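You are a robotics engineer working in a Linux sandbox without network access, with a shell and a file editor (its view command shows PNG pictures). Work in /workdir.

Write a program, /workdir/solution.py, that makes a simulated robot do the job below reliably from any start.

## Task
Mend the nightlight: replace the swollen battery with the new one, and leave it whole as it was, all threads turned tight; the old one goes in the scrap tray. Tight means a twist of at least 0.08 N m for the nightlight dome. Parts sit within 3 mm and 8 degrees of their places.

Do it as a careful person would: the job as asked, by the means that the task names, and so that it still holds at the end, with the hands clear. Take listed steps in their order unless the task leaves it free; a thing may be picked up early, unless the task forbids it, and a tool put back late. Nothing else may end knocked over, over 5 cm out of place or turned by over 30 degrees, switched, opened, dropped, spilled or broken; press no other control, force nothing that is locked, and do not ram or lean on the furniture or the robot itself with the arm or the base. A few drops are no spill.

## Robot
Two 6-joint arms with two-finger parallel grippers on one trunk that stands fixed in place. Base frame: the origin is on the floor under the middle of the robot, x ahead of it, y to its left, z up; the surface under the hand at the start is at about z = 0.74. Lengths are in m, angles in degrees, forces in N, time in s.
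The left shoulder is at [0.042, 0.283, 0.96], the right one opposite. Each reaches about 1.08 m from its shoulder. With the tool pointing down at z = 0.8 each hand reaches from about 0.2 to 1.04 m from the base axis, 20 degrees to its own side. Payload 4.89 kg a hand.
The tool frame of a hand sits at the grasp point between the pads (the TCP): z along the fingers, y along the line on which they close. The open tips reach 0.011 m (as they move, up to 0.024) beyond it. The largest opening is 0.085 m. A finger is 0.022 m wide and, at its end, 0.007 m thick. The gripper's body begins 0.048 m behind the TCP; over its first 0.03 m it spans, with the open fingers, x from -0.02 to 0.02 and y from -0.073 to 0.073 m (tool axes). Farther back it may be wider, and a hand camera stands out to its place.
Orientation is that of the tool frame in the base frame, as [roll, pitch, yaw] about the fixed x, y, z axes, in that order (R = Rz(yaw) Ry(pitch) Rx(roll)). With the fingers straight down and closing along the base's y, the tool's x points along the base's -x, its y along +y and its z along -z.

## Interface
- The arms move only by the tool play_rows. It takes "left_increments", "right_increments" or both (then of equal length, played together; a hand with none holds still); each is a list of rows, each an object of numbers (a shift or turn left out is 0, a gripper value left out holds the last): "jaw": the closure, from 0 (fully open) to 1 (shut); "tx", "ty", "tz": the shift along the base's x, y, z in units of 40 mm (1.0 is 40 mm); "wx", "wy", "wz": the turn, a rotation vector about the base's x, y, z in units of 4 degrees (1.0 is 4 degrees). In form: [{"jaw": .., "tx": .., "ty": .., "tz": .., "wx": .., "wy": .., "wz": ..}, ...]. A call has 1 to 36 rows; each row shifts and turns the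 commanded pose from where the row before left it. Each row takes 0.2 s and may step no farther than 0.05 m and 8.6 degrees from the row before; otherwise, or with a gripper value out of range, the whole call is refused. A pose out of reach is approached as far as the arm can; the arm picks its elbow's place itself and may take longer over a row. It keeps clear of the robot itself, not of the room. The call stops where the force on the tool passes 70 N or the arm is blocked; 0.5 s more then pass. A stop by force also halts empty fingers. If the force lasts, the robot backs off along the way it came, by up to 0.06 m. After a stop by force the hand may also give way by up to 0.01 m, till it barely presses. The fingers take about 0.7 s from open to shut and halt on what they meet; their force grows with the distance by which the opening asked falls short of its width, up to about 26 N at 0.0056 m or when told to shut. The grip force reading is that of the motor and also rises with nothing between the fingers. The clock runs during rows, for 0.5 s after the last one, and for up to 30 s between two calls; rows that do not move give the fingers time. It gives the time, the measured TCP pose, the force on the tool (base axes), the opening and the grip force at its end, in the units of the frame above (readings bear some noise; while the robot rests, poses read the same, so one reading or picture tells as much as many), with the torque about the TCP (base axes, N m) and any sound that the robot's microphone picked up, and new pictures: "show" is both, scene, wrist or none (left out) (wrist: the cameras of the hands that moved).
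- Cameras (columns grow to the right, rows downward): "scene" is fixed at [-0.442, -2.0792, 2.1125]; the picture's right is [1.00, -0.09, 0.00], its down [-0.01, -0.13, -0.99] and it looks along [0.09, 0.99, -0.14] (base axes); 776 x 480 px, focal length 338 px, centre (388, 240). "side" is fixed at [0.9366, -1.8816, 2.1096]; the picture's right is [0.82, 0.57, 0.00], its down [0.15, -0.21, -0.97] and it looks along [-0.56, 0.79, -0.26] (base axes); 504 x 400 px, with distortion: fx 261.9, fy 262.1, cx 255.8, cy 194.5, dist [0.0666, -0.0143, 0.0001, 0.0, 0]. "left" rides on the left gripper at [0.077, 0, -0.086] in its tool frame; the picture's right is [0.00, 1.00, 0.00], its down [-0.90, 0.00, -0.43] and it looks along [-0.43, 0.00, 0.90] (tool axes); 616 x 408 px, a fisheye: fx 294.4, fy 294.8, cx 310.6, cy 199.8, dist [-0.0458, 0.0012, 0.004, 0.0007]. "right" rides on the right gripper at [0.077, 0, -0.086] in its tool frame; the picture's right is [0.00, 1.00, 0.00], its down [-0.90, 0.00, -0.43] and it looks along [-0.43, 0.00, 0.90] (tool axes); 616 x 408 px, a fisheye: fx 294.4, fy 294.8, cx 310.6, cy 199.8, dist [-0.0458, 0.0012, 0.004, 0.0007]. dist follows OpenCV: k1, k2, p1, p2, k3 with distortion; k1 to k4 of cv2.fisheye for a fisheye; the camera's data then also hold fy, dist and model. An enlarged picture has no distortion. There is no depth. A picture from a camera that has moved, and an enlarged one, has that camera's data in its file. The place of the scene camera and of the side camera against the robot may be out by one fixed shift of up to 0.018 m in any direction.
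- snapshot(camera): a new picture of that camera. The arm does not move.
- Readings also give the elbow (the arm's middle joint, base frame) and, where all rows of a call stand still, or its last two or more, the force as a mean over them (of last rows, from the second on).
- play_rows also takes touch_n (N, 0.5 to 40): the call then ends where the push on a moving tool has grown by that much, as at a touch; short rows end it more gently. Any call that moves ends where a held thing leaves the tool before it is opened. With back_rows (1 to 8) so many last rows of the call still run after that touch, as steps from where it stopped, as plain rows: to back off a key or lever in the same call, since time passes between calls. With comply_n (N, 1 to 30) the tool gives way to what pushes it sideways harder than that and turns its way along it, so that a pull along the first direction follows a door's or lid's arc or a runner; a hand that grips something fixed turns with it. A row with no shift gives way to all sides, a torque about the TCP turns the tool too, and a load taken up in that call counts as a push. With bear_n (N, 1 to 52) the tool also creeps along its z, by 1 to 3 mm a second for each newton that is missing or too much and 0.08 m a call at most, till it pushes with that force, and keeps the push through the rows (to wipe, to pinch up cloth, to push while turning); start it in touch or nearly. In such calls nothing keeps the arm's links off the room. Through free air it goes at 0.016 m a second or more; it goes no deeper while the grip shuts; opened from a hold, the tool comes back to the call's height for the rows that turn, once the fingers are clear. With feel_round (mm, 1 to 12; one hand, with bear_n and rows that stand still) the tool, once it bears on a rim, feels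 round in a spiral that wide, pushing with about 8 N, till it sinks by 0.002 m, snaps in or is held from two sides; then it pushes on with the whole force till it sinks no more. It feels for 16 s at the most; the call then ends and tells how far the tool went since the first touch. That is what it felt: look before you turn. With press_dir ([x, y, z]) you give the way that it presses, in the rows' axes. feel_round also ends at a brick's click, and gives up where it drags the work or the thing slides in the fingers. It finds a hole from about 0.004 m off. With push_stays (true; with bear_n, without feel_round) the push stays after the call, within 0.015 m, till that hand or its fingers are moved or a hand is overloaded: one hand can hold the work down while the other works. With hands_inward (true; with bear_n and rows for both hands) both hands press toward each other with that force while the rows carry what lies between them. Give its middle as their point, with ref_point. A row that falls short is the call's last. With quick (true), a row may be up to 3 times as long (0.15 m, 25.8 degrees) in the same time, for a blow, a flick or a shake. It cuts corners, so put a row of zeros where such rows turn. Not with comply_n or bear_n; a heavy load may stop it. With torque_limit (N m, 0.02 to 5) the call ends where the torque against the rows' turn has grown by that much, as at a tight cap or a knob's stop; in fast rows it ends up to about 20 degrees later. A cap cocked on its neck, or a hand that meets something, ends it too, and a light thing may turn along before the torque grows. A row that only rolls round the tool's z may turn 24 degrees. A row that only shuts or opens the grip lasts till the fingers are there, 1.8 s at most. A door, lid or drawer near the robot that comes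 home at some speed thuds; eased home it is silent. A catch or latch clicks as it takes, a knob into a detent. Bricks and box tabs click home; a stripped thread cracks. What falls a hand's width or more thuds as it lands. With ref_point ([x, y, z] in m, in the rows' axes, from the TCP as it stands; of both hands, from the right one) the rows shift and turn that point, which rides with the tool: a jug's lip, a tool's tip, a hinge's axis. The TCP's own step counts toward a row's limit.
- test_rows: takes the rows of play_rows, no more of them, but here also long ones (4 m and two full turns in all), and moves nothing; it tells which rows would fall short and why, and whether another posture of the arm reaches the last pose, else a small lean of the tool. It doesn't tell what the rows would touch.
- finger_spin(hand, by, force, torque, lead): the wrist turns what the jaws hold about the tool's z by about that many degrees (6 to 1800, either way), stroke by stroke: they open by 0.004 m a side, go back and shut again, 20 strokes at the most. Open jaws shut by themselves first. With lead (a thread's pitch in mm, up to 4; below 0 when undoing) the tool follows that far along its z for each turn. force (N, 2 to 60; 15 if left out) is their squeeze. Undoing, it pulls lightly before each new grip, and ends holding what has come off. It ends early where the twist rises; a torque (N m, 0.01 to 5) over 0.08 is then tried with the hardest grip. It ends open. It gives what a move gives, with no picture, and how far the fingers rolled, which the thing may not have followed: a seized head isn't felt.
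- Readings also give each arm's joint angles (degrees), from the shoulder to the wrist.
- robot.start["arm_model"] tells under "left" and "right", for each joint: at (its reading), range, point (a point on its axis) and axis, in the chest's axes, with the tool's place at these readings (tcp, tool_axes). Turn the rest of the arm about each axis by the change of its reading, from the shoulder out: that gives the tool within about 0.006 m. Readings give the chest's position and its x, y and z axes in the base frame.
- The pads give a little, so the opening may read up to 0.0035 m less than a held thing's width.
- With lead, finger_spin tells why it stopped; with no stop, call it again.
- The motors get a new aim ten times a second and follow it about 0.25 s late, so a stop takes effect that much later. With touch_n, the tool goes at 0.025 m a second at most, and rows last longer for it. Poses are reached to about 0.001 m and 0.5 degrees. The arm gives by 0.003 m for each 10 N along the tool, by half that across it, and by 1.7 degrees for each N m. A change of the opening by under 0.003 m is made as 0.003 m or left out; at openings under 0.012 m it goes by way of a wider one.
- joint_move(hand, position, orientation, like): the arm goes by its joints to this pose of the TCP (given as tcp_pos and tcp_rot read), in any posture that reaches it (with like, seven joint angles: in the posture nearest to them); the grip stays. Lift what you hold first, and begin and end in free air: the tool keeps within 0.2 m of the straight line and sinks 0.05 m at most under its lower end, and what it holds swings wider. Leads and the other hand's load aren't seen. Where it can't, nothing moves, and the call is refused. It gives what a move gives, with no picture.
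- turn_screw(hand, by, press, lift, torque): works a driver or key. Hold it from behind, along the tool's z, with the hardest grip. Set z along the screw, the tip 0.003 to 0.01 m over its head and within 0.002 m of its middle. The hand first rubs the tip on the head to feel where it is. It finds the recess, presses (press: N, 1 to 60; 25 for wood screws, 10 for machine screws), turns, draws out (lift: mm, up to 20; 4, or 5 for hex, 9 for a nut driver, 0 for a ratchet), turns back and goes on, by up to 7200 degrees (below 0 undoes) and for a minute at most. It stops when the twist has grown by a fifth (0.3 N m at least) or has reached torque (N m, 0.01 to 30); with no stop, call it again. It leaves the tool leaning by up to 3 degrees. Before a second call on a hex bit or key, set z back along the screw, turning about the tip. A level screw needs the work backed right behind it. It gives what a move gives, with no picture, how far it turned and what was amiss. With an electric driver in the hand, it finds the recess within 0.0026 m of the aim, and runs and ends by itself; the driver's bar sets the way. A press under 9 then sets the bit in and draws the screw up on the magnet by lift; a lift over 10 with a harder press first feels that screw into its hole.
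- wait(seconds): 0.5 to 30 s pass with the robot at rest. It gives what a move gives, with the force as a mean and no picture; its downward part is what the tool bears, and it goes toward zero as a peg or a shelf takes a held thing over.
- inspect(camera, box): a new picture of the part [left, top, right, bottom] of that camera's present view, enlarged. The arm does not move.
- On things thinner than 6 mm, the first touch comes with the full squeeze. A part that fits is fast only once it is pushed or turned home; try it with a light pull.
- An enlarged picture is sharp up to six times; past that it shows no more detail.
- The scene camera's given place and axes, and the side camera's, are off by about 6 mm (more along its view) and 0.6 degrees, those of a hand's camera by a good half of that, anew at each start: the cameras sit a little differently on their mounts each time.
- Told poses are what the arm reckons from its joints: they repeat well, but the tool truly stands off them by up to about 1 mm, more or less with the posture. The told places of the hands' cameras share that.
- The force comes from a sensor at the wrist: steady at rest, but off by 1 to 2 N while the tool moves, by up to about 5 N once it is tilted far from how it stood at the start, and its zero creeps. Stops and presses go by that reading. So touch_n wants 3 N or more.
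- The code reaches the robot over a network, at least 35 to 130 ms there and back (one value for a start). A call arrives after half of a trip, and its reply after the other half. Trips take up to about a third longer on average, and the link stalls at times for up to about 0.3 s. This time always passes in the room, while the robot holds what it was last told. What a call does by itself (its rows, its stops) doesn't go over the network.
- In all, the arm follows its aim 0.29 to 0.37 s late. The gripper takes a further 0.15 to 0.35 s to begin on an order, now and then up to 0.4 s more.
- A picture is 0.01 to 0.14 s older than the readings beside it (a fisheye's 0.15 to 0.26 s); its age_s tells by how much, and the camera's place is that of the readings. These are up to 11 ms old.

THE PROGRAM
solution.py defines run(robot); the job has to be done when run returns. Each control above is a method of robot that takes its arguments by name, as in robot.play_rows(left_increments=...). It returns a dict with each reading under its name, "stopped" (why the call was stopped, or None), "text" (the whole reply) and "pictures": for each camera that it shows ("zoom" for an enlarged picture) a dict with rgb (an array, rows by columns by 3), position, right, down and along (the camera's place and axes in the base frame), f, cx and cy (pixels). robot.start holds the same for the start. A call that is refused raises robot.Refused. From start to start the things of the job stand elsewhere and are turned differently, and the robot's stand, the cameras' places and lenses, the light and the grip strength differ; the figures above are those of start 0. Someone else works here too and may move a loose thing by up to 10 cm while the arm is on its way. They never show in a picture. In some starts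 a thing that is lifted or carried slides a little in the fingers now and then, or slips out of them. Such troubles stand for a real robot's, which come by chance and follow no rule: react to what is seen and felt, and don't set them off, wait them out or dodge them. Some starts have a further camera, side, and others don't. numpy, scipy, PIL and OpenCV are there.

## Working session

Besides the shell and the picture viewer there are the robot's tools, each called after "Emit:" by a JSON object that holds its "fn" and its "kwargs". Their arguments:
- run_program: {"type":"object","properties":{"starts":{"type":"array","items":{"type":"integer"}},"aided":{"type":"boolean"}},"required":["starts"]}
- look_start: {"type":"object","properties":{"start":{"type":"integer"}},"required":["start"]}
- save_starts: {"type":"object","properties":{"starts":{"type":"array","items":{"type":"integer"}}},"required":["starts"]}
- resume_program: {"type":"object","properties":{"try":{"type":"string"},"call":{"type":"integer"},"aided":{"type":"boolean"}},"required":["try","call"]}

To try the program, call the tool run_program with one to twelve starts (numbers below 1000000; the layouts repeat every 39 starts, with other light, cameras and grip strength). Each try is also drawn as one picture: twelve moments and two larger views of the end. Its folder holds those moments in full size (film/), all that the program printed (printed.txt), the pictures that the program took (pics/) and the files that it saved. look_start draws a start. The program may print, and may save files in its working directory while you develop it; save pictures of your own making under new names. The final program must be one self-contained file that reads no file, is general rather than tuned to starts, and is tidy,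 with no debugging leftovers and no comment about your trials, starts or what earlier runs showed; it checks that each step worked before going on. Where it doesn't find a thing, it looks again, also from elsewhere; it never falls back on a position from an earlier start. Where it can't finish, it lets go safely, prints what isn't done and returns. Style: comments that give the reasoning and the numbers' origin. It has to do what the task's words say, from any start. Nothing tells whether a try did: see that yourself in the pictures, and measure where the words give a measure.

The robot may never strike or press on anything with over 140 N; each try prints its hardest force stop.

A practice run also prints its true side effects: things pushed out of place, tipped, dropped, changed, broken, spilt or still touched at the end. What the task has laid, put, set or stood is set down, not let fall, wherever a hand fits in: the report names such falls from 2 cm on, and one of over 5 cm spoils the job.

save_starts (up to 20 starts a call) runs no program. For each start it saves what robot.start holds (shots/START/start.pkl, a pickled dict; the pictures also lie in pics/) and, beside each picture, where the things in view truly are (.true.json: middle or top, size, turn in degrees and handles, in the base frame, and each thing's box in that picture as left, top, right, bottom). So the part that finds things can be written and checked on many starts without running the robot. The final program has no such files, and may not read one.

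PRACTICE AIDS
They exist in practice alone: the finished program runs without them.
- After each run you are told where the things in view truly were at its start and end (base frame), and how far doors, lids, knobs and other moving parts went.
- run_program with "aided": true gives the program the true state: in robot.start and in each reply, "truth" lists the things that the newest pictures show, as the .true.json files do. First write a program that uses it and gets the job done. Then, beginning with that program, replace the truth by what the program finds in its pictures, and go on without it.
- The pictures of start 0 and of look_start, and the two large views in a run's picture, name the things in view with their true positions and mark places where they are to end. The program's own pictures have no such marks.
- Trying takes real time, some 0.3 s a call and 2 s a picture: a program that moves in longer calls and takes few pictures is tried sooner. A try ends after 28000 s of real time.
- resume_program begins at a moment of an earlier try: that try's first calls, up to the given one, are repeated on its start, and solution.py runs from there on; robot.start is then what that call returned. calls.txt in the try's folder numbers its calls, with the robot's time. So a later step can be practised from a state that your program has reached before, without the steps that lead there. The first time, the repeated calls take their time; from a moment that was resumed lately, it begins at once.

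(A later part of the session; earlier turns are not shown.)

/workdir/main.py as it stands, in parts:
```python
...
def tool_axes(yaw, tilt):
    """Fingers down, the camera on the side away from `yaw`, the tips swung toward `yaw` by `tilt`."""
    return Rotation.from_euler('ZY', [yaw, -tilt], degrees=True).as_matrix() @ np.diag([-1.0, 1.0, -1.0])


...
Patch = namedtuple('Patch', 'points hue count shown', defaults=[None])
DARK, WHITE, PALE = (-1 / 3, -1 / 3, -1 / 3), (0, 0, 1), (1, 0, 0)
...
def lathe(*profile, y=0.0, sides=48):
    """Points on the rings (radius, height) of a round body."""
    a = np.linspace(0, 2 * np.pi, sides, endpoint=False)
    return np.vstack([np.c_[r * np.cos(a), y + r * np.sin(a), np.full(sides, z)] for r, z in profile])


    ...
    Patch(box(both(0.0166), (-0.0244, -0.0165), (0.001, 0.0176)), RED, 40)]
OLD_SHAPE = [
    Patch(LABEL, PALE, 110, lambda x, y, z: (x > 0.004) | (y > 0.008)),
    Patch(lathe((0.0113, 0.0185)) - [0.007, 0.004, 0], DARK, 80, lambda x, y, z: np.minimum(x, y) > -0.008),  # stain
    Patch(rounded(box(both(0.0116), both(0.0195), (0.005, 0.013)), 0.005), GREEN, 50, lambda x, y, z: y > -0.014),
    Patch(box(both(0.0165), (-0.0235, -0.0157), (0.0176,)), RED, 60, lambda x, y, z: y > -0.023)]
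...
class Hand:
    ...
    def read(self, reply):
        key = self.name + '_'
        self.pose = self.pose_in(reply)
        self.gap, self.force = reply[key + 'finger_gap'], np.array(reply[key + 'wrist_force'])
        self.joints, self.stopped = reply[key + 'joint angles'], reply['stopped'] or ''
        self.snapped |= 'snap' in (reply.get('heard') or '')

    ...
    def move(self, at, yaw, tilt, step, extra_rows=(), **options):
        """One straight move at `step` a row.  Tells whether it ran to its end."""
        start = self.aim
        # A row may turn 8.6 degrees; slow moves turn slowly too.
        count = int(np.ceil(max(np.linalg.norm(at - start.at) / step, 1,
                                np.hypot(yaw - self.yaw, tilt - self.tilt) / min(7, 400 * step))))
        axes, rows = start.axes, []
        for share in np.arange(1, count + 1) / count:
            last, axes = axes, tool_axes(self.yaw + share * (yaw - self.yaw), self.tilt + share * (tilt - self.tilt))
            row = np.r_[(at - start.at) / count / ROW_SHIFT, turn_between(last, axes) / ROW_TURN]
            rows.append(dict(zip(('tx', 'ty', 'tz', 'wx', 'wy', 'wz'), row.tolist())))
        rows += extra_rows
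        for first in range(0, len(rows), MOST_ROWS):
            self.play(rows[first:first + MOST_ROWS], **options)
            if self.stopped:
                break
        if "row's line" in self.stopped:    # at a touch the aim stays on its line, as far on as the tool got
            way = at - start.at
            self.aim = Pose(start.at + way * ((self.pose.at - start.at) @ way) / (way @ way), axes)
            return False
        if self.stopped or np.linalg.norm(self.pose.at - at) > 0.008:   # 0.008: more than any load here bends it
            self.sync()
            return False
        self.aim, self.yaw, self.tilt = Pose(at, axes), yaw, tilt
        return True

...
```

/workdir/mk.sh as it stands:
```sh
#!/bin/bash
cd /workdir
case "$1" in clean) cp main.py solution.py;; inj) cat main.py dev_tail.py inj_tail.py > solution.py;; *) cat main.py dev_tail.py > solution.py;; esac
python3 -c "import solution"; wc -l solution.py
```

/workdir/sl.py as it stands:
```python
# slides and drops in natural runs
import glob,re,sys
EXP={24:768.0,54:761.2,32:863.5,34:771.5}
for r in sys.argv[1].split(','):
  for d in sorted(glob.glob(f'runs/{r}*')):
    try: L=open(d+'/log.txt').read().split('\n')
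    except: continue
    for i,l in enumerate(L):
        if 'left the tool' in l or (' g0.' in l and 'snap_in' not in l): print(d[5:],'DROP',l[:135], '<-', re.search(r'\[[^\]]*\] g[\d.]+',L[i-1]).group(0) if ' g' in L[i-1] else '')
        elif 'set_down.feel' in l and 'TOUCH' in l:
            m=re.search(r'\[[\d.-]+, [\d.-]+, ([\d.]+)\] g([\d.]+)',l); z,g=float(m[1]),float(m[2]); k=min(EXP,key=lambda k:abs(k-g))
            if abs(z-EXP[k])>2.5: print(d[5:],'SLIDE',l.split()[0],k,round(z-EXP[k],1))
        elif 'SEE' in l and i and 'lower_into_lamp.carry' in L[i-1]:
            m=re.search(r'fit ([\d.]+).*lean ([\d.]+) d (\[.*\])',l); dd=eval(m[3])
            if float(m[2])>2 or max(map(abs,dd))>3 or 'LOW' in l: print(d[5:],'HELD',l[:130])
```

Emit:
{"fn": "run_program", "kwargs": {"starts": [17,18,19,20,21,22,23,24], "aided": true}}

```text
start 17: the program ran to its end; ended at 647 s after 353 calls; force stops 0; side effects: none; picture: runs/034_start17/film.png
truly, at the start (base frame, m): nightlight base middle [0.875, -0.111, 0.782], turned -110.0 degrees; prism lens middle [0.885, -0.115, 0.851], turned -110.0 degrees; new battery middle [0.827, 0.234, 0.753], turned -108.0 degrees; light board middle [0.885, -0.115, 0.83], turned -110.0 degrees; nightlight dome middle [0.885, -0.115, 0.842], turned -110.0 degrees; lamp scrap top [0.892, -0.396, 0.744], turned -71.0 degrees; spares tray middle [0.827, 0.234, 0.746], turned -108.0 degrees
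truly, at the end (base frame, m): nightlight base middle [0.875, -0.113, 0.782], turned -109.0 degrees; prism lens middle [0.885, -0.115, 0.851], turned -109.0 degrees; new battery middle [0.885, -0.116, 0.802], turned -108.0 degrees; light board middle [0.885, -0.116, 0.83], turned -109.0 degrees; nightlight dome middle [0.885, -0.116, 0.842], turned -106.0 degrees; swollen battery middle [0.893, -0.396, 0.753], turned -100.0 degrees; lamp scrap top [0.892, -0.396, 0.744], turned -71.0 degrees; scrap tray middle [0.892, -0.396, 0.746], turned -71.0 degrees; spares tray middle [0.827, 0.234, 0.746], turned -108.0 degrees
inject ['lamp lamp base', 'lamp battery', 'snag dome', 'deaf new battery', 'drop dome out', 'drop new battery in', 'drop lens lamp', 'drop dome in']
The nightlight is mended.
calls 353 t 646.7

start 18: the program ran to its end; ended at 369 s after 209 calls; force stops 0; side effects: lamp battery old was dropped, not set down; picture: runs/034_start18/film.png
truly, at the start (base frame, m): nightlight base middle [0.774, 0.082, 0.782], turned -150.0 degrees; prism lens middle [0.78, 0.073, 0.851], turned -150.0 degrees; new battery middle [0.769, 0.261, 0.753], turned -67.0 degrees; light board middle [0.78, 0.073, 0.83], turned -150.0 degrees; nightlight dome middle [0.78, 0.073, 0.842], turned -150.0 degrees; lamp scrap top [0.814, -0.321, 0.744], turned -78.0 degrees; spares tray middle [0.769, 0.261, 0.746], turned -67.0 degrees; scrap tray middle [0.814, -0.321, 0.746], turned -78.0 degrees
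truly, at the end (base frame, m): nightlight base middle [0.699, 0.043, 0.782], turned -100.0 degrees; prism lens middle [0.814, -0.138, 0.756], turned -85.0 degrees; new battery middle [0.769, 0.261, 0.753], turned -67.0 degrees; light board middle [0.69, -0.17, 0.754], turned -100.0 degrees; nightlight dome middle [0.649, -0.408, 0.799], turned 76.0 degrees; swollen battery middle [0.706, -0.343, 0.757], turned -62.0 degrees; lamp scrap top [0.815, -0.321, 0.744], turned -78.0 degrees; scrap tray middle [0.815, -0.321, 0.746], turned -78.0 degrees; spares tray middle [0.769, 0.261, 0.746], turned -67.0 degrees
inject ['tray', 'new', 'lamp nightlight', 'lamp battery', 'board', 'snag dome', 'drop dome out', 'drop swollen battery out', 'drop light board lamp', 'drop lens lamp', 'drop dome in', 'drop dome lamp']
Stopped: the fingers get no grip on the swollen battery. Not done: lay the swollen battery in the scrap tray; put in the new battery; put back the light board; put back the lens; screw the dome on tight; slide the lamp back.
calls 209 t 369.3

start 19: the program ran to its end; ended at 693 s after 383 calls; force stops 0; side effects: none; picture: runs/034_start19/film.png
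truly, at the start (base frame, m): nightlight base middle [0.877, -0.057, 0.782], turned -136.0 degrees; prism lens middle [0.885, -0.065, 0.851], turned -136.0 degrees; new battery middle [0.878, 0.268, 0.753], turned -53.0 degrees; light board middle [0.885, -0.065, 0.83], turned -136.0 degrees; nightlight dome middle [0.885, -0.065, 0.842], turned -136.0 degrees; lamp scrap top [0.863, -0.358, 0.744], turned -91.0 degrees; scrap tray middle [0.863, -0.358, 0.746], turned -91.0 degrees
truly, at the end (base frame, m): nightlight base middle [0.876, -0.059, 0.782], turned -136.0 degrees; prism lens middle [0.884, -0.067, 0.851], turned -134.0 degrees; new battery middle [0.884, -0.067, 0.802], turned -136.0 degrees; light board middle [0.884, -0.067, 0.83], turned -135.0 degrees; nightlight dome middle [0.884, -0.067, 0.842], turned -131.0 degrees; swollen battery middle [0.862, -0.358, 0.753], turned -98.0 degrees; lamp scrap top [0.863, -0.358, 0.744], turned -91.0 degrees; scrap tray middle [0.863, -0.358, 0.746], turned -91.0 degrees; spares tray middle [0.878, 0.268, 0.746], turned -53.0 degrees
inject ['tray', 'lamp battery', 'snag lens', 'snag dome', 'deaf new battery', 'deaf light board', 'drop swollen battery out', 'drop light board lamp', 'drop swollen battery lamp', 'drop lens lamp', 'drop lens in', 'drop dome lamp']
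The nightlight is mended.
calls 383 t 693.4

start 20: the program ran to its end; ended at 677 s after 356 calls; force stops 0; side effects: none; picture: runs/034_start20/film.png
truly, at the start (base frame, m): nightlight base middle [0.795, 0.081, 0.782], turned -112.0 degrees; new battery middle [0.732, 0.281, 0.753], turned -93.0 degrees; light board middle [0.805, 0.077, 0.83], turned -112.0 degrees; nightlight dome middle [0.805, 0.077, 0.842], turned -112.0 degrees; lamp scrap top [0.803, -0.324, 0.744], turned -98.0 degrees; spares tray middle [0.732, 0.281, 0.746], turned -93.0 degrees
truly, at the end (base frame, m): nightlight base middle [0.794, 0.081, 0.782], turned -112.0 degrees; prism lens middle [0.804, 0.077, 0.851], turned -112.0 degrees; new battery middle [0.804, 0.077, 0.802], turned -112.0 degrees; light board middle [0.804, 0.077, 0.83], turned -112.0 degrees; nightlight dome middle [0.804, 0.077, 0.842], turned -108.0 degrees; swollen battery middle [0.803, -0.324, 0.753], turned -100.0 degrees; lamp scrap top [0.803, -0.324, 0.744], turned -98.0 degrees; spares tray middle [0.732, 0.281, 0.746], turned -93.0 degrees; scrap tray middle [0.803, -0.324, 0.746], turned -98.0 degrees
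truly, parts that move: mailer front wall turns from 90 (shut) to 0 (open) degrees: 0 at the start, 0 to 0 on the way, 0 at the end; mailer left outer wall turns from 90 (shut) to 0 (open) degrees: -0 at the start, -0 to -0 on the way, -0 at the end; mailer left inner wall turns from 90 (shut) to 0 (open) degrees: 0 at the start, 0 to 0 on the way, 0 at the end; mailer right front ear turns from 90 (shut) to 0 (open) degrees: -0 at the start, -0 to -0 on the way, -0 at the end; mailer right outer wall turns from 90 (shut) to 0 (open) degrees: -0 at the start, -0 to -0 on the way, -0 at the end; mailer right inner wall turns from 90 (shut) to 0 (open) degrees: 0 at the start, 0 to 0 on the way, 0 at the end
inject ['tray', 'new', 'lamp lamp base', 'board', 'drop dome out', 'drop light board in', 'drop new battery in']
The nightlight is mended.
calls 356 t 676.5

start 21: the program ran to its end; ended at 296 s after 137 calls; force stops 0; side effects: none; picture: runs/034_start21/film.png
truly, at the start (base frame, m): nightlight base middle [0.894, 0.142, 0.782], turned -90.0 degrees; prism lens middle [0.905, 0.142, 0.851], turned -90.0 degrees; new battery middle [0.838, 0.31, 0.753], turned -88.0 degrees; light board middle [0.905, 0.142, 0.83], turned -90.0 degrees; nightlight dome middle [0.905, 0.142, 0.842], turned -90.0 degrees; lamp scrap top [0.912, -0.314, 0.744], turned -89.0 degrees; spares tray middle [0.838, 0.31, 0.746], turned -88.0 degrees; scrap tray middle [0.912, -0.314, 0.746], turned -89.0 degrees
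truly, at the end (base frame, m): nightlight base middle [0.782, -0.01, 0.782], turned -100.0 degrees; prism lens middle [0.755, -0.34, 0.756], turned -100.0 degrees; new battery middle [0.838, 0.31, 0.753], turned -88.0 degrees; light board middle [0.795, -0.225, 0.754], turned -100.0 degrees; nightlight dome middle [0.786, -0.515, 0.799], turned -96.0 degrees; swollen battery middle [0.917, -0.211, 0.765], turned -124.0 degrees; lamp scrap top [0.912, -0.314, 0.744], turned -89.0 degrees; scrap tray middle [0.912, -0.314, 0.746], turned -89.0 degrees; spares tray middle [0.838, 0.31, 0.746], turned -88.0 degrees
inject ['new', 'lamp lamp base', 'snag dome', 'deaf new battery', 'drop lens out', 'drop swollen battery out', 'drop light board in', 'drop new battery in', 'drop swollen battery lamp', 'drop lens in', 'drop dome in']
Stopped: the swollen battery is not to be found. Not done: lay the swollen battery in the scrap tray; put in the new battery; put back the light board; put back the lens; screw the dome on tight; slide the lamp back.
calls 137 t 295.9

start 22: the program ran to its end; ended at 345 s after 161 calls; force stops 0; side effects: none; picture: runs/034_start22/film.png
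truly, at the start (base frame, m): nightlight base middle [0.767, 0.214, 0.782], turned -85.0 degrees; prism lens middle [0.778, 0.215, 0.851], turned -85.0 degrees; new battery middle [0.782, 0.378, 0.753], turned -61.0 degrees; light board middle [0.778, 0.215, 0.83], turned -85.0 degrees; nightlight dome middle [0.778, 0.215, 0.842], turned -85.0 degrees; lamp scrap top [0.811, -0.249, 0.744], turned -102.0 degrees; spares tray middle [0.782, 0.378, 0.746], turned -61.0 degrees; scrap tray middle [0.811, -0.249, 0.746], turned -102.0 degrees
truly, at the end (base frame, m): nightlight base middle [0.697, 0.043, 0.782], turned -100.0 degrees; prism lens middle [0.644, -0.28, 0.756], turned -100.0 degrees; new battery middle [0.782, 0.378, 0.753], turned -61.0 degrees; light board middle [0.7, -0.17, 0.754], turned -100.0 degrees; nightlight dome middle [0.669, -0.455, 0.799], turned -97.0 degrees; swollen battery middle [0.808, -0.141, 0.765], turned -49.0 degrees; lamp scrap top [0.811, -0.249, 0.744], turned -102.0 degrees; spares tray middle [0.782, 0.378, 0.746], turned -61.0 degrees; scrap tray middle [0.811, -0.249, 0.746], turned -102.0 degrees; nightlight leaflet middle [1.003, 0.191, 0.873], turned -86.0 degrees
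inject ['drop dome out', 'drop swollen battery out', 'drop light board lamp', 'drop lens lamp', 'drop dome in']
Stopped: the swollen battery is not to be found. Not done: lay the swollen battery in the scrap tray; put in the new battery; put back the light board; put back the lens; screw the dome on tight; slide the lamp back.
calls 161 t 345.2

start 23: the program ran to its end; ended at 302 s after 142 calls; force stops 0; side effects: none; picture: runs/034_start23/film.png
truly, at the start (base frame, m): nightlight base middle [0.819, 0.082, 0.782], turned -113.0 degrees; prism lens middle [0.829, 0.077, 0.851], turned -113.0 degrees; new battery middle [0.806, 0.273, 0.753], turned -91.0 degrees; light board middle [0.829, 0.077, 0.83], turned -113.0 degrees; nightlight dome middle [0.829, 0.077, 0.842], turned -113.0 degrees; lamp scrap top [0.793, -0.325, 0.744], turned -78.0 degrees; spares tray middle [0.806, 0.273, 0.746], turned -91.0 degrees
truly, at the end (base frame, m): nightlight base middle [0.697, 0.041, 0.782], turned -100.0 degrees; prism lens middle [0.82, -0.14, 0.756], turned -100.0 degrees; new battery middle [0.806, 0.273, 0.753], turned -91.0 degrees; light board middle [0.66, -0.165, 0.754], turned -100.0 degrees; nightlight dome middle [0.65, -0.44, 0.799], turned 81.0 degrees; swollen battery middle [0.799, -0.234, 0.765], turned 44.0 degrees; lamp scrap top [0.793, -0.325, 0.744], turned -78.0 degrees; spares tray middle [0.806, 0.273, 0.746], turned -91.0 degrees; scrap tray middle [0.793, -0.325, 0.746], turned -78.0 degrees
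truly, parts that move: mailer front wall turns from 90 (shut) to 0 (open) degrees: 0 at the start, 0 to 0 on the way, 0 at the end; mailer right front ear turns from 90 (shut) to 0 (open) degrees: -0 at the start, -0 to -0 on the way, -0 at the end
inject ['lamp nightlight', 'lamp battery', 'board', 'snag lens', 'snag light board', 'snag dome', 'deaf new battery', 'drop dome out', 'drop swollen battery out', 'drop new battery in', 'drop swollen battery lamp', 'drop dome in']
Stopped: the swollen battery is not to be found. Not done: lay the swollen battery in the scrap tray; put in the new battery; put back the light board; put back the lens; screw the dome on tight; slide the lamp back.
calls 142 t 301.7

start 24: the program ran to its end; ended at 635 s after 370 calls; force stops 0; side effects: none; picture: runs/034_start24/film.png
truly, at the start (base frame, m): nightlight base middle [0.714, -0.046, 0.782], turned -93.0 degrees; prism lens middle [0.725, -0.046, 0.851], turned -93.0 degrees; new battery middle [0.796, 0.274, 0.753], turned -93.0 degrees; light board middle [0.725, -0.046, 0.83], turned -93.0 degrees; nightlight dome middle [0.725, -0.046, 0.842], turned -93.0 degrees; lamp scrap top [0.798, -0.34, 0.744], turned -89.0 degrees; spares tray middle [0.796, 0.274, 0.746], turned -93.0 degrees; scrap tray middle [0.798, -0.34, 0.746], turned -89.0 degrees; nightlight leaflet middle [1.024, 0.168, 0.873], turned -94.0 degrees
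truly, at the end (base frame, m): nightlight base middle [0.713, -0.047, 0.782], turned -93.0 degrees; prism lens middle [0.724, -0.047, 0.851], turned -92.0 degrees; new battery middle [0.724, -0.048, 0.802], turned -93.0 degrees; light board middle [0.724, -0.048, 0.83], turned -93.0 degrees; nightlight dome middle [0.724, -0.048, 0.842], turned 89.0 degrees; swollen battery middle [0.799, -0.341, 0.753], turned -100.0 degrees; lamp scrap top [0.798, -0.34, 0.744], turned -89.0 degrees; scrap tray middle [0.798, -0.34, 0.746], turned -89.0 degrees; spares tray middle [0.796, 0.273, 0.746], turned -93.0 degrees
truly, parts that move: mailer front wall turns from 90 (shut) to 0 (open) degrees: 0 at the start, 0 to 0 on the way, 0 at the end
inject ['lamp nightlight', 'lamp lamp base', 'drop dome out', 'drop new battery in', 'lamp battery', 'drop lens lamp', 'drop lens in', 'drop dome in']
The nightlight is mended.
calls 370 t 635.4
```

```bash
cd /workdir; export OMP_NUM_THREADS=1; awk '/INJECT drop swollen/{f=1} f' runs/034_start22/log.txt | head -14 | cut -c1-220; echo; awk '/INJECT drop swollen battery out/{f=1} f' runs/034_start18/log.txt | grep -v "go  \[" | head -40 | cut -c1-200; grep -l "left the tool" runs/02[0-8]*/log.txt | while read f; do grep -L INJECT $f; done | while read f; do echo $f $(grep "left the tool" $f | cut -c1-110); done
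```

```text
   INJECT drop swollen battery out
141 t286 r scrap_old_battery.carry.carry.go  [708.5, 42.2, 871.3] g33.8 F[-1.0, -1.0, -1.0]
142 t287 r scrap_old_battery.carry.carry.go  [765.4, -81.1, 871.4] g33.8 F[-0.0, -0.0, -1.0]
143 t289 r scrap_old_battery.carry.carry.go  [765.1, -80.8, 809.4] g33.8 F[-0.0, -1.0, 0.0]
144 t291 r scrap_old_battery.carry.carry.go  [806.5, -171.4, 810.0] g33.8 F[-0.0, -0.0, -0.0]
145 t293 r scrap_old_battery.carry  [819.0, -199.2, 809.9] g0.0 F[-0.0, -0.0, 0.0]
146 t295 r scrap_old_battery.recover.set_gap  [819.0, -199.2, 809.9] g85.3 F[-0.0, -0.0, 0.0]
147 t299 r scrap_old_battery.recover.search.travel.go  [798.9, -198.3, 999.6] g85.3 F[-1.0, -1.0, 0.0]
   SEE #30 swollen battery fit 0.33/0.33 LOW at [707.4, -1.4, 740.0] yaw 89.1 lean 0.0 d 
   SEE #31 swollen battery* fit 0.27/0.22 LOW at [724.0, -165.9, 740.0] yaw 19.1 lean 0.0 d 
   SEE #32 swollen battery** fit 0.31/0.25 LOW at [729.4, -163.2, 740.0] yaw 17.3 lean 0.0 d 
   SEE #33 swollen battery fit 0.42/0.40 LOW at [700.9, 55.5, 793.0] yaw -158.9 lean 0.0 d [-9.1, 15.5, -0.0]
149 t309 r scrap_old_battery.recover.search.travel.go  [798.9, -249.5, 999.9] g85.3 F[-0.0, -0.0, 1.0]
   SEE #34 swollen battery fit 0.40/0.38 LOW at [692.8, -155.2, 740.0] yaw -158.5 lean 0.0 d 

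   INJECT drop swollen battery out
163 t300 r scrap_old_battery.carry  [763.3, -348.9, 904.5] g0.0 F[-1.0, 0.0, 0.0] heard: thud
164 t302 r scrap_old_battery.recover.set_gap  [763.3, -348.8, 904.5] g84.6 F[-1.0, 0.0, -0.0]
   SEE #37 swollen battery fit 0.41/0.39 LOW at [673.8, -182.5, 740.0] yaw 113.6 lean 0.0 d 
   SEE #38 swollen battery* fit 0.47/0.42 LOW at [703.5, -349.0, 740.0] yaw 26.4 lean 0.0 d 
   SEE #39 swollen battery** fit 0.63/0.56 at [706.3, -344.4, 740.0] yaw 26.6 lean 0.0 d 
   SEE #40 swollen battery fit 0.46/0.46 LOW at [703.4, 19.5, 793.0] yaw -13.8 lean 0.0 d [-6.6, -20.5, -0.0]
167 t315 r scrap_old_battery.recover.take.grip.find_part.find_part.set_gap  [742.6, -349.8, 1000.3] g39.8 F[0.0, -0.0, -1.0]
   SEE #41 swollen battery** fit 0.72/0.68 at [705.9, -342.5, 739.9] yaw 27.8 lean 0.0 d [-0.4, 1.9, -0.1]
172 t324 r scrap_old_battery.recover.take.grip.reach_round.reach_round.feel {'touch_n': 4} [705.1, -342.6, 816.2] g39.8 F[-0.0, 0.0, -1.0] TOUCH
173 t325 r scrap_old_battery.recover.take.grip.set_gap  [705.1, -342.5, 816.5] g39.8 F[-0.0, 0.0, -1.0]
175 t327 r scrap_old_battery.recover.take.grip.find_part.find_part.set_gap  [705.0, -342.6, 834.1] g39.8 F[-1.0, 0.0, -1.0]
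   SEE #42 swollen battery** fit 0.71/0.66 at [706.0, -342.5, 739.9] yaw 27.9 lean 0.0 d [0.1, -0.0, 0.0]
179 t333 r scrap_old_battery.recover.take.grip.reach_round.reach_round.feel {'touch_n': 4} [706.0, -341.9, 803.9] g39.8 F[-1.0, 0.0, -0.0] TOUCH
180 t334 r scrap_old_battery.recover.take.grip.set_gap  [706.0, -342.0, 804.4] g39.8 F[-0.0, 0.0, -1.0]
182 t336 r scrap_old_battery.recover.take.grip.find_part.find_part.set_gap  [705.4, -342.7, 833.9] g39.8 F[0.0, 1.0, -1.0]
   SEE #43 swollen battery** fit 0.73/0.68 at [705.9, -342.5, 740.0] yaw 27.9 lean 0.0 d [-0.1, 0.0, 0.1]
186 t341 r scrap_old_battery.recover.take.grip.reach_round.reach_round.feel {'touch_n': 4} [706.0, -342.3, 803.9] g39.8 F[-0.0, 1.0, -0.0] TOUCH
187 t342 r scrap_old_battery.recover.take.grip.set_gap  [706.1, -342.4, 804.3] g39.8 F[-0.0, 0.0, -0.0]
189 t344 r scrap_old_battery.recover.take.grip.find_part.find_part.set_gap  [706.0, -342.5, 833.8] g39.8 F[-0.0, 0.0, -1.0]
   SEE #44 swollen battery** fit 0.72/0.67 at [705.9, -342.5, 739.9] yaw 27.9 lean 0.0 d [0.1, 0.0, -0.1]
193 t349 r scrap_old_battery.recover.take.grip.reach_round.reach_round.feel {'touch_n': 4} [706.0, -342.5, 803.3] g39.8 F[-1.0, 0.0, -0.0] TOUCH
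194 t350 r scrap_old_battery.recover.take.grip.set_gap  [706.1, -342.5, 803.6] g39.8 F[-0.0, 0.0, -0.0]
196 t352 r scrap_old_battery.recover.take.grip.find_part.find_part.set_gap  [706.3, -342.4, 833.4] g39.8 F[-0.0, 0.0, -1.0]
   SEE #45 swollen battery** fit 0.73/0.66 at [706.0, -342.3, 739.8] yaw 27.8 lean 0.0 d [0.1, 0.2, -0.0]
200 t358 r scrap_old_battery.recover.take.grip.reach_round.reach_round.feel {'touch_n': 4} [706.2, -342.3, 802.7] g39.8 F[-0.0, 0.0, -0.0] TOUCH
201 t359 r scrap_old_battery.recover.take.grip.set_gap  [706.3, -342.3, 803.1] g39.8 F[-1.0, 0.0, -0.0]
203 t361 r let_go_safely.release.set_gap  [705.9, -342.4, 833.4] g59.7 F[-1.0, 0.0, -0.0]
205 t364 l let_go_safely.let_go_of_lamp.set_gap  [639.2, 54.3, 766.2] g74.9 F[1.0, -1.0, 0.0]
208 t368 l let_go_safely.release.set_gap  [591.4, 62.2, 924.8] g85.0 F[0.0, -1.0, 0.0]
runs/022_start34/log.txt 193 t329 r put_back.lower_into_lamp.carry.go [774.6, -76.7, 803.3] g42.8 F[0.0, -1.0, 0.0] stopped in row 5 (
runs/022_start39/log.txt 222 t375 r put_back.lower_into_lamp.carry.go [666.6, -299.2, 905.8] g0.0 F[1.0, 0.0, -1.0] stopped in row 5 (
runs/024_start56/log.txt 32 t114 r park.take.unscrew.feel {'touch_n': 8} [787.7, -4.7, 934.2] g0.0 F[-0.0, -0.0, -0.0] stopped in row 7 99 t281 r scrap_old_battery.carry.go [831.2, -132.2, 868.6] g0.0 F[-1.0, -0.0, -0.0] stopped in row 5 (right
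runs/025_start59/log.txt 53 t146 r park.set_down.carry.go [769.0, -66.6, 878.8] g0.0 F[-1.0, 1.0, 0.0] stopped in row 5 (right hand):
runs/025_start60/log.txt 35 t112 r park.set_down.carry.go [791.7, -18.9, 1005.7] g0.0 F[-0.0, 0.0, 0.0] stopped in row 1 (right hand):
runs/028_start94/log.txt 198 t373 r put_back.lower_into_lamp.carry.go [779.7, -76.6, 802.4] g42.9 F[-0.0, -0.0, 1.0] stopped in row 3 244 t437 r put_back.lower_into_lamp.carry.go [664.3, -322.4, 906.1] g0.0 F[-1.0, -0.0, 0.0] stopped in row 5
```

```bash
cd /workdir; python3 - <<'E'
s=open('main.py').read()
def rep(a,b,n=1):
    global s
    assert s.count(a)==n,(a,s.count(a))
    s=s.replace(a,b)
rep('''OLD_SHAPE = [
''','''STAIN = lathe((0.0113, 0.0185)) - [0.007, 0.004, 0]     # a dark blot over one corner of the label
OLD_SHAPE = [
''')
rep('''    Patch(lathe((0.0113, 0.0185)) - [0.007, 0.004, 0], DARK, 80, lambda x, y, z: np.minimum(x, y) > -0.008),  # stain
''','''    Patch(STAIN, DARK, 80, lambda x, y, z: np.minimum(x, y) > -0.008),
''')
rep('''        for share in np.arange(1, count + 1) / count:
            last, axes = axes, tool_axes(self.yaw + share * (yaw - self.yaw), self.tilt + share * (tilt - self.tilt))
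''','''        for angles in np.linspace((self.yaw, self.tilt), (yaw, tilt), count + 1)[1:]:
            last, axes = axes, tool_axes(*angles)
''')
open('main.py','w').write(s)
E
./mk.sh; cp main.py main_v5.py
```

```text
1233 solution.py
```

Emit:
{"fn": "run_program", "kwargs": {"starts": [200,201,202,203,204,205,206,207,208,209,210,211], "aided": true}}

```text
start 200: the program ran to its end; ended at 494 s after 258 calls; force stops 0; side effects: none; picture: runs/035_start200/film.png
truly, at the start (base frame, m): nightlight base middle [0.802, 0.095, 0.782], turned -85.0 degrees; prism lens middle [0.813, 0.096, 0.851], turned -85.0 degrees; new battery middle [0.741, 0.299, 0.753], turned -94.0 degrees; light board middle [0.813, 0.096, 0.83], turned -85.0 degrees; nightlight dome middle [0.813, 0.096, 0.842], turned -85.0 degrees; lamp scrap top [0.832, -0.323, 0.744], turned -117.0 degrees; spares tray middle [0.741, 0.299, 0.746], turned -94.0 degrees; scrap tray middle [0.832, -0.323, 0.746], turned -117.0 degrees
truly, at the end (base frame, m): nightlight base middle [0.803, 0.094, 0.782], turned -85.0 degrees; prism lens middle [0.814, 0.096, 0.851], turned -84.0 degrees; new battery middle [0.814, 0.095, 0.802], turned -85.0 degrees; light board middle [0.814, 0.095, 0.83], turned -85.0 degrees; nightlight dome middle [0.814, 0.095, 0.842], turned -79.0 degrees; swollen battery middle [0.832, -0.324, 0.753], turned -100.0 degrees; lamp scrap top [0.832, -0.323, 0.744], turned -117.0 degrees; spares tray middle [0.741, 0.299, 0.746], turned -94.0 degrees; scrap tray middle [0.832, -0.323, 0.746], turned -117.0 degrees
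The nightlight is mended.
calls 258 t 493.7

start 201: the program ran to its end; ended at 520 s after 272 calls; force stops 0; side effects: none; picture: runs/035_start201/film.png
truly, at the start (base frame, m): nightlight base middle [0.726, 0.078, 0.782], turned -121.0 degrees; prism lens middle [0.736, 0.073, 0.851], turned -121.0 degrees; new battery middle [0.729, 0.373, 0.753], turned -62.0 degrees; light board middle [0.736, 0.073, 0.83], turned -121.0 degrees; nightlight dome middle [0.736, 0.073, 0.842], turned -121.0 degrees; lamp scrap top [0.786, -0.245, 0.744], turned -80.0 degrees; spares tray middle [0.729, 0.373, 0.746], turned -62.0 degrees; scrap tray middle [0.786, -0.245, 0.746], turned -80.0 degrees
truly, at the end (base frame, m): nightlight base middle [0.725, 0.076, 0.782], turned -122.0 degrees; prism lens middle [0.734, 0.07, 0.851], turned -122.0 degrees; new battery middle [0.735, 0.07, 0.802], turned -122.0 degrees; light board middle [0.735, 0.07, 0.83], turned -122.0 degrees; nightlight dome middle [0.735, 0.07, 0.842], turned -112.0 degrees; swollen battery middle [0.786, -0.245, 0.753], turned -100.0 degrees; lamp scrap top [0.786, -0.245, 0.744], turned -80.0 degrees; spares tray middle [0.729, 0.373, 0.746], turned -62.0 degrees; scrap tray middle [0.786, -0.245, 0.746], turned -80.0 degrees
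The nightlight is mended.
calls 272 t 520.3

start 202: the program ran to its end; ended at 574 s after 293 calls; force stops 0; side effects: none; picture: runs/035_start202/film.png
truly, at the start (base frame, m): nightlight base middle [0.775, 0.194, 0.782], turned -140.0 degrees; prism lens middle [0.782, 0.185, 0.851], turned -140.0 degrees; new battery middle [0.817, 0.388, 0.753], turned -88.0 degrees; light board middle [0.782, 0.185, 0.83], turned -140.0 degrees; nightlight dome middle [0.782, 0.185, 0.842], turned -140.0 degrees; lamp scrap top [0.879, -0.24, 0.744], turned -83.0 degrees
truly, at the end (base frame, m): nightlight base middle [0.774, 0.191, 0.782], turned -140.0 degrees; prism lens middle [0.781, 0.183, 0.851], turned -170.0 degrees; new battery middle [0.781, 0.182, 0.802], turned -140.0 degrees; light board middle [0.781, 0.182, 0.83], turned -140.0 degrees; nightlight dome middle [0.781, 0.182, 0.842], turned -144.0 degrees; swollen battery middle [0.878, -0.241, 0.753], turned -100.0 degrees; lamp scrap top [0.879, -0.24, 0.744], turned -83.0 degrees; spares tray middle [0.817, 0.388, 0.746], turned -88.0 degrees; scrap tray middle [0.879, -0.24, 0.746], turned -83.0 degrees
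The nightlight is mended.
calls 293 t 574.0

start 203: the program ran to its end; ended at 505 s after 273 calls; force stops 0; side effects: none; picture: runs/035_start203/film.png
truly, at the start (base frame, m): nightlight base middle [0.702, -0.05, 0.782], turned -72.0 degrees; prism lens middle [0.712, -0.047, 0.851], turned -72.0 degrees; new battery middle [0.73, 0.297, 0.753], turned -121.0 degrees; light board middle [0.712, -0.047, 0.83], turned -72.0 degrees; nightlight dome middle [0.712, -0.047, 0.842], turned -72.0 degrees; lamp scrap top [0.817, -0.325, 0.744], turned -107.0 degrees; scrap tray middle [0.817, -0.325, 0.746], turned -107.0 degrees; spares tray middle [0.73, 0.297, 0.746], turned -121.0 degrees
truly, at the end (base frame, m): nightlight base middle [0.7, -0.049, 0.782], turned -72.0 degrees; prism lens middle [0.711, -0.045, 0.851], turned -72.0 degrees; new battery middle [0.711, -0.046, 0.802], turned -72.0 degrees; light board middle [0.711, -0.046, 0.83], turned -72.0 degrees; nightlight dome middle [0.711, -0.046, 0.842], turned -67.0 degrees; swollen battery middle [0.818, -0.325, 0.753], turned -100.0 degrees; lamp scrap top [0.817, -0.325, 0.744], turned -107.0 degrees; spares tray middle [0.73, 0.297, 0.746], turned -121.0 degrees; scrap tray middle [0.817, -0.325, 0.746], turned -107.0 degrees
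The nightlight is mended.
calls 273 t 505.4

start 204: the program ran to its end; ended at 506 s after 269 calls; force stops 0; side effects: none; picture: runs/035_start204/film.png
truly, at the start (base frame, m): nightlight base middle [0.698, -0.081, 0.782], turned -133.0 degrees; prism lens middle [0.706, -0.089, 0.851], turned -133.0 degrees; new battery middle [0.732, 0.34, 0.753], turned -62.0 degrees; light board middle [0.706, -0.089, 0.83], turned -133.0 degrees; nightlight dome middle [0.706, -0.089, 0.842], turned -133.0 degrees; lamp scrap top [0.82, -0.273, 0.744], turned -86.0 degrees; scrap tray middle [0.82, -0.273, 0.746], turned -86.0 degrees; spares tray middle [0.732, 0.34, 0.746], turned -62.0 degrees
truly, at the end (base frame, m): nightlight base middle [0.698, -0.082, 0.782], turned -133.0 degrees; prism lens middle [0.706, -0.089, 0.851], turned -132.0 degrees; new battery middle [0.706, -0.089, 0.802], turned -133.0 degrees; light board middle [0.706, -0.089, 0.83], turned -133.0 degrees; nightlight dome middle [0.706, -0.089, 0.842], turned -125.0 degrees; swollen battery middle [0.82, -0.274, 0.753], turned -100.0 degrees; lamp scrap top [0.82, -0.273, 0.744], turned -86.0 degrees; spares tray middle [0.732, 0.34, 0.746], turned -62.0 degrees; scrap tray middle [0.82, -0.273, 0.746], turned -86.0 degrees; nightlight leaflet middle [1.0, 0.227, 0.873], turned -78.0 degrees
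The nightlight is mended.
calls 269 t 505.4

start 205: the program ran to its end; ended at 504 s after 258 calls; force stops 0; side effects: none; picture: runs/035_start205/film.png
truly, at the start (base frame, m): nightlight base middle [0.687, -0.051, 0.782], turned -90.0 degrees; prism lens middle [0.698, -0.051, 0.851], turned -90.0 degrees; new battery middle [0.802, 0.275, 0.753], turned -61.0 degrees; light board middle [0.698, -0.051, 0.83], turned -90.0 degrees; nightlight dome middle [0.698, -0.051, 0.842], turned -90.0 degrees; lamp scrap top [0.792, -0.356, 0.744], turned -64.0 degrees; spares tray middle [0.802, 0.275, 0.746], turned -61.0 degrees; scrap tray middle [0.792, -0.356, 0.746], turned -64.0 degrees
truly, at the end (base frame, m): nightlight base middle [0.687, -0.051, 0.782], turned -90.0 degrees; prism lens middle [0.699, -0.051, 0.851], turned -90.0 degrees; new battery middle [0.698, -0.051, 0.802], turned -90.0 degrees; light board middle [0.698, -0.051, 0.83], turned -90.0 degrees; nightlight dome middle [0.698, -0.051, 0.842], turned -91.0 degrees; swollen battery middle [0.791, -0.357, 0.753], turned -100.0 degrees; lamp scrap top [0.792, -0.356, 0.744], turned -64.0 degrees; scrap tray middle [0.792, -0.356, 0.746], turned -64.0 degrees; spares tray middle [0.802, 0.275, 0.746], turned -61.0 degrees
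truly, parts that move: mailer front wall turns from 90 (shut) to 0 (open) degrees: 0 at the start, 0 to 0 on the way, 0 at the end; mailer right front ear turns from 90 (shut) to 0 (open) degrees: -0 at the start, -0 to -0 on the way, -0 at the end
The nightlight is mended.
calls 258 t 503.6

start 206: the program ran to its end; ended at 501 s after 256 calls; force stops 0; side effects: none; picture: runs/035_start206/film.png
truly, at the start (base frame, m): nightlight base middle [0.801, 0.063, 0.782], turned -141.0 degrees; prism lens middle [0.808, 0.055, 0.851], turned -141.0 degrees; new battery middle [0.763, 0.383, 0.753], turned -79.0 degrees; light board middle [0.808, 0.055, 0.83], turned -141.0 degrees; nightlight dome middle [0.808, 0.055, 0.842], turned -141.0 degrees; lamp scrap top [0.873, -0.239, 0.744], turned -99.0 degrees; spares tray middle [0.763, 0.383, 0.746], turned -79.0 degrees
truly, at the end (base frame, m): nightlight base middle [0.799, 0.062, 0.782], turned -142.0 degrees; prism lens middle [0.806, 0.053, 0.851], turned -141.0 degrees; new battery middle [0.806, 0.053, 0.802], turned -141.0 degrees; light board middle [0.806, 0.053, 0.83], turned -142.0 degrees; nightlight dome middle [0.806, 0.053, 0.842], turned -142.0 degrees; swollen battery middle [0.873, -0.239, 0.753], turned -101.0 degrees; lamp scrap top [0.873, -0.239, 0.744], turned -99.0 degrees; spares tray middle [0.763, 0.383, 0.746], turned -79.0 degrees; scrap tray middle [0.873, -0.239, 0.746], turned -99.0 degrees
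truly, parts that move: mailer front wall turns from 90 (shut) to 0 (open) degrees: 0 at the start, 0 to 0 on the way, 0 at the end; mailer right front ear turns from 90 (shut) to 0 (open) degrees: -0 at the start, -0 to -0 on the way, -0 at the end
The nightlight is mended.
calls 256 t 500.9

start 207: the program ran to its end; ended at 537 s after 287 calls; force stops 0; side effects: none; picture: runs/035_start207/film.png
truly, at the start (base frame, m): nightlight base middle [0.841, -0.116, 0.782], turned -75.0 degrees; prism lens middle [0.852, -0.113, 0.851], turned -75.0 degrees; new battery middle [0.73, 0.249, 0.753], turned -95.0 degrees; light board middle [0.852, -0.113, 0.83], turned -75.0 degrees; nightlight dome middle [0.852, -0.113, 0.842], turned -75.0 degrees; lamp scrap top [0.799, -0.393, 0.744], turned -63.0 degrees; spares tray middle [0.73, 0.249, 0.746], turned -95.0 degrees; scrap tray middle [0.799, -0.393, 0.746], turned -63.0 degrees
truly, at the end (base frame, m): nightlight base middle [0.84, -0.118, 0.782], turned -75.0 degrees; prism lens middle [0.851, -0.115, 0.851], turned -75.0 degrees; new battery middle [0.851, -0.115, 0.802], turned -75.0 degrees; light board middle [0.851, -0.115, 0.83], turned -75.0 degrees; nightlight dome middle [0.851, -0.115, 0.842], turned 115.0 degrees; swollen battery middle [0.8, -0.394, 0.753], turned -100.0 degrees; lamp scrap top [0.799, -0.393, 0.744], turned -63.0 degrees; scrap tray middle [0.799, -0.393, 0.746], turned -63.0 degrees; spares tray middle [0.73, 0.249, 0.746], turned -95.0 degrees
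The nightlight is mended.
calls 287 t 536.7

start 208: the program ran to its end; ended at 492 s after 257 calls; force stops 0; side effects: none; picture: runs/035_start208/film.png
truly, at the start (base frame, m): nightlight base middle [0.85, 0.063, 0.782], turned -92.0 degrees; prism lens middle [0.861, 0.062, 0.851], turned -92.0 degrees; new battery middle [0.822, 0.292, 0.753], turned -105.0 degrees; light board middle [0.861, 0.062, 0.83], turned -92.0 degrees; nightlight dome middle [0.861, 0.062, 0.842], turned -92.0 degrees; lamp scrap top [0.809, -0.357, 0.744], turned -92.0 degrees; spares tray middle [0.822, 0.292, 0.746], turned -105.0 degrees; scrap tray middle [0.809, -0.357, 0.746], turned -92.0 degrees
truly, at the end (base frame, m): nightlight base middle [0.85, 0.061, 0.782], turned -92.0 degrees; prism lens middle [0.861, 0.06, 0.851], turned -92.0 degrees; new battery middle [0.861, 0.061, 0.802], turned -92.0 degrees; light board middle [0.861, 0.061, 0.83], turned -92.0 degrees; nightlight dome middle [0.861, 0.061, 0.842], turned -85.0 degrees; swollen battery middle [0.809, -0.358, 0.753], turned -100.0 degrees; lamp scrap top [0.809, -0.357, 0.744], turned -92.0 degrees; scrap tray middle [0.809, -0.357, 0.746], turned -92.0 degrees; spares tray middle [0.822, 0.292, 0.746], turned -105.0 degrees
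The nightlight is mended.
calls 257 t 492.2

start 209: the program ran to its end; ended at 486 s after 256 calls; force stops 0; side effects: none; picture: runs/035_start209/film.png
truly, at the start (base frame, m): nightlight base middle [0.751, 0.11, 0.782], turned -102.0 degrees; prism lens middle [0.762, 0.108, 0.851], turned -102.0 degrees; new battery middle [0.736, 0.35, 0.753], turned -98.0 degrees; light board middle [0.762, 0.108, 0.83], turned -102.0 degrees; nightlight dome middle [0.762, 0.108, 0.842], turned -102.0 degrees; lamp scrap top [0.792, -0.29, 0.744], turned -100.0 degrees; spares tray middle [0.736, 0.35, 0.746], turned -98.0 degrees; nightlight leaflet middle [1.009, 0.196, 0.873], turned -81.0 degrees
truly, at the end (base frame, m): nightlight base middle [0.751, 0.11, 0.782], turned -102.0 degrees; prism lens middle [0.762, 0.108, 0.851], turned -101.0 degrees; new battery middle [0.762, 0.107, 0.802], turned -103.0 degrees; light board middle [0.762, 0.107, 0.83], turned -102.0 degrees; nightlight dome middle [0.762, 0.107, 0.842], turned -104.0 degrees; swollen battery middle [0.792, -0.291, 0.753], turned -100.0 degrees; lamp scrap top [0.792, -0.29, 0.744], turned -100.0 degrees; spares tray middle [0.736, 0.35, 0.746], turned -98.0 degrees; scrap tray middle [0.792, -0.29, 0.746], turned -100.0 degrees
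The nightlight is mended.
calls 256 t 485.5

start 210: the program ran to its end; ended at 499 s after 258 calls; force stops 0; side effects: none; picture: runs/035_start210/film.png
truly, at the start (base frame, m): nightlight base middle [0.7, -0.041, 0.782], turned -46.0 degrees; prism lens middle [0.708, -0.034, 0.851], turned -46.0 degrees; new battery middle [0.808, 0.261, 0.753], turned -112.0 degrees; light board middle [0.708, -0.034, 0.83], turned -46.0 degrees; nightlight dome middle [0.708, -0.034, 0.842], turned -46.0 degrees; lamp scrap top [0.801, -0.321, 0.744], turned -96.0 degrees; scrap tray middle [0.801, -0.321, 0.746], turned -96.0 degrees
truly, at the end (base frame, m): nightlight base middle [0.699, -0.041, 0.782], turned -45.0 degrees; prism lens middle [0.707, -0.033, 0.851], turned -45.0 degrees; new battery middle [0.707, -0.033, 0.802], turned -45.0 degrees; light board middle [0.707, -0.033, 0.83], turned -45.0 degrees; nightlight dome middle [0.707, -0.033, 0.842], turned -43.0 degrees; swollen battery middle [0.801, -0.322, 0.753], turned -100.0 degrees; lamp scrap top [0.801, -0.321, 0.744], turned -96.0 degrees; scrap tray middle [0.801, -0.321, 0.746], turned -96.0 degrees; spares tray middle [0.808, 0.261, 0.746], turned -112.0 degrees
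truly, parts that move: mailer front wall turns from 90 (shut) to 0 (open) degrees: 0 at the start, 0 to 0 on the way, 0 at the end; mailer right front ear turns from 90 (shut) to 0 (open) degrees: -0 at the start, -0 to -0 on the way, -0 at the end
The nightlight is mended.
calls 258 t 499.2

start 211: the program ran to its end; ended at 500 s after 256 calls; force stops 0; side effects: none; picture: runs/035_start211/film.png
truly, at the start (base frame, m): nightlight base middle [0.846, -0.087, 0.782], turned -85.0 degrees; prism lens middle [0.857, -0.086, 0.851], turned -85.0 degrees; new battery middle [0.728, 0.261, 0.753], turned -102.0 degrees; light board middle [0.857, -0.086, 0.83], turned -85.0 degrees; nightlight dome middle [0.857, -0.086, 0.842], turned -85.0 degrees; lamp scrap top [0.787, -0.33, 0.744], turned -102.0 degrees; spares tray middle [0.728, 0.261, 0.746], turned -102.0 degrees
truly, at the end (base frame, m): nightlight base middle [0.845, -0.088, 0.782], turned -85.0 degrees; prism lens middle [0.856, -0.087, 0.851], turned -84.0 degrees; new battery middle [0.855, -0.087, 0.802], turned -85.0 degrees; light board middle [0.855, -0.087, 0.83], turned -85.0 degrees; nightlight dome middle [0.855, -0.087, 0.842], turned 95.0 degrees; swollen battery middle [0.788, -0.33, 0.753], turned -100.0 degrees; lamp scrap top [0.787, -0.33, 0.744], turned -102.0 degrees; scrap tray middle [0.787, -0.33, 0.746], turned -102.0 degrees; spares tray middle [0.728, 0.261, 0.746], turned -102.0 degrees
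The nightlight is mended.
calls 256 t 500.2
```

```bash
cd /workdir; python3 sm.py 035 170 8 | cut -c1-200 | head -70; python3 sl.py 035 | cut -c1-200 | head -30
```

```text
== runs/035_start200 calls 258 snaps 2 grips 8 spins 2
      SEE #28 lens fit 0.41/0.27 at [788.6, -91.3, 739.7] yaw -2.0 lean 0.0 d [-31.4, 48.7, -0.3]
== runs/035_start201 calls 272 snaps 2 grips 8 spins 2
   133 t270 l fit_new_battery.lower_into_lamp.bear {'bear_n': 8, 'feel_round': 4} [707.2, 40.5, 821.8] g34.1 F[-0, 0, 2] the left tool went since the first touch: [-0.0023, 
      SEE #34 dome fit 0.03/0.02 LOW at [674.5, -456.1, 740] yaw -10.0 lean 0.0 d [24.5, 13.9, 0]
   221 t396 r put_back.recover.search.travel.go  [630.8, -469.9, 1000.6] g85.2 F[1, 0, -0]
      SEE #36 dome* fit 0.18/0.18 LOW at [714.8, -585.5, 740] yaw -115.2 lean 0.0 d 
      SEE #37 dome fit 0.09/0.09 LOW at [722.5, 57.9, 782] yaw -9.3 lean 0.0 d [14.1, 18, -0]
== runs/035_start202 calls 293 snaps 2 grips 10 spins 2
   35 t115 r take_off.park.set_down.carry.go  [753.5, 41, 1008.8] g0.0 F[-0, -0, -0] stopped in row 5 (right hand): the held thing left the tool; the commanded pose is now t
   37 t119 r take_off.park.recover.search.travel.go  [720.1, 31.8, 1000.5] g84.8 F[1, 0, 0]
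   38 t120 r take_off.park.recover.search.travel.go  [720.3, 31.9, 1000.6] g84.8 F[1, 0, -0]
      SEE #6 dome fit 0.17/0.17 LOW at [654.1, 61.7, 739.9] yaw -9.8 lean 0.0 d 
      SEE #7 dome* fit 0.29/0.19 LOW at [720.6, 37.3, 740] yaw 8.0 lean 0.0 d 
      SEE #9 dome fit 0.77/0.74 at [753.6, 40.8, 785.2] yaw -10.0 lean 0.1 d [-1, 0.2, 3.2]
   75 t184 r take_off.park.set_down.carry.go  [711, -194.7, 802.6] g12.4 F[0, -0, -1] stopped in row 4 (right hand): the held thing left the tool; the commanded pose is now 
   77 t187 r take_off.park.recover.search.travel.go  [711.2, -195, 806.3] g85.2 F[0, 0, -1]
== runs/035_start203 calls 273 snaps 2 grips 8 spins 2
      SEE #28 lens fit 0.00/0.00 LOW at [814, -153.4, 740] yaw -22.0 lean 0.0 d [-6, -13.4, 0]
   191 t344 r put_back.recover.search.travel.go  [799.4, -140.5, 1000.4] g85.1 F[-0, 0, -1]
      SEE #31 lens fit 0.32/0.32 LOW at [721.5, 21.1, 835] yaw -4.3 lean 0.0 d [11.7, -19.1, 0]
== runs/035_start204 calls 269 snaps 2 grips 8 spins 2
      SEE #34 dome fit 0.09/0.05 LOW at [655.8, -351.3, 737.4] yaw -10.0 lean 6.3 d [5.8, -11.3, -2.6]
   219 t383 r put_back.recover.search.travel.go  [629.6, -340.2, 1000.1] g84.8 F[-0, -0, 1]
      SEE #36 dome* fit 0.20/0.20 LOW at [602.4, -117, 740] yaw -1.3 lean 0.0 d 
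      SEE #37 dome fit 0.20/0.16 LOW at [719.7, 67, 782] yaw -9.9 lean 0.0 d [10.8, 26.9, -0]
== runs/035_start205 calls 258 snaps 2 grips 8 spins 2
   133 t271 l fit_new_battery.lower_into_lamp.bear {'bear_n': 8, 'feel_round': 4} [711.3, 39.8, 821.5] g33.8 F[0, 0, 2] the left tool went since the first touch: [-0.0007, 0
== runs/035_start206 calls 256 snaps 2 grips 8 spins 2
== runs/035_start207 calls 287 snaps 2 grips 9 spins 2
   33 t104 r take_off.park.take.unscrew.feel {'touch_n': 8} [707.9, 42.3, 933.1] g0.0 F[0, 0, 0] stopped in row 6 (right hand): the held thing left the tool; the commanded p
   35 t106 r take_off.park.recover.search.travel.go  [707.9, 42.2, 942.3] g85.3 F[1, 0, 0]
   36 t113 r take_off.park.recover.search.travel.go  [687.1, 42.1, 999.5] g85.3 F[0, 0, -0]
      SEE #6 dome fit 0.23/0.20 LOW at [720.1, 40.7, 740.1] yaw 179.6 lean 0.0 d 
      SEE #7 dome* fit 0.28/0.18 LOW at [677.1, 38.9, 740] yaw 6.8 lean 0.0 d 
      SEE #9 dome fit 0.79/0.72 at [709.6, 41, 785.8] yaw -10.0 lean 0.2 d [-1.1, 0.1, 3.8]
      SEE #40 dome fit 0.04/0.03 LOW at [635.6, -525.5, 740] yaw -10.0 lean 0.0 d [-19.4, -25.5, 0]
   236 t406 r put_back.recover.search.travel.go  [635.1, -500.2, 1000.1] g84.9 F[0, 0, -1]
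== runs/035_start208 calls 257 snaps 2 grips 8 spins 2
== runs/035_start209 calls 256 snaps 2 grips 8 spins 2
== runs/035_start210 calls 258 snaps 2 grips 8 spins 2
== runs/035_start211 calls 256 snaps 2 grips 8 spins 2
035_start202 DROP 35 t115 r take_off.park.set_down.carry.go  [753.5, 41.0, 1008.8] g0.0 F[-0.0, -0.0, -0.0] stopped in row 5 (right hand): the held thing <- [754.0, 40.9, 935.3] g32.0
035_start202 DROP 75 t184 r take_off.park.set_down.carry.go  [711.0, -194.7, 802.6] g12.4 F[0.0, -0.0, -1.0] stopped in row 4 (right hand): the held thin <- [729.3, -95.2, 802.4] g54.0
035_start207 DROP 33 t104 r take_off.park.take.unscrew.feel {'touch_n': 8} [707.9, 42.3, 933.1] g0.0 F[0.0, 0.0, 0.0] stopped in row 6 (right hand): the  <- [708.1, 42.2, 918.9] g31.9
```

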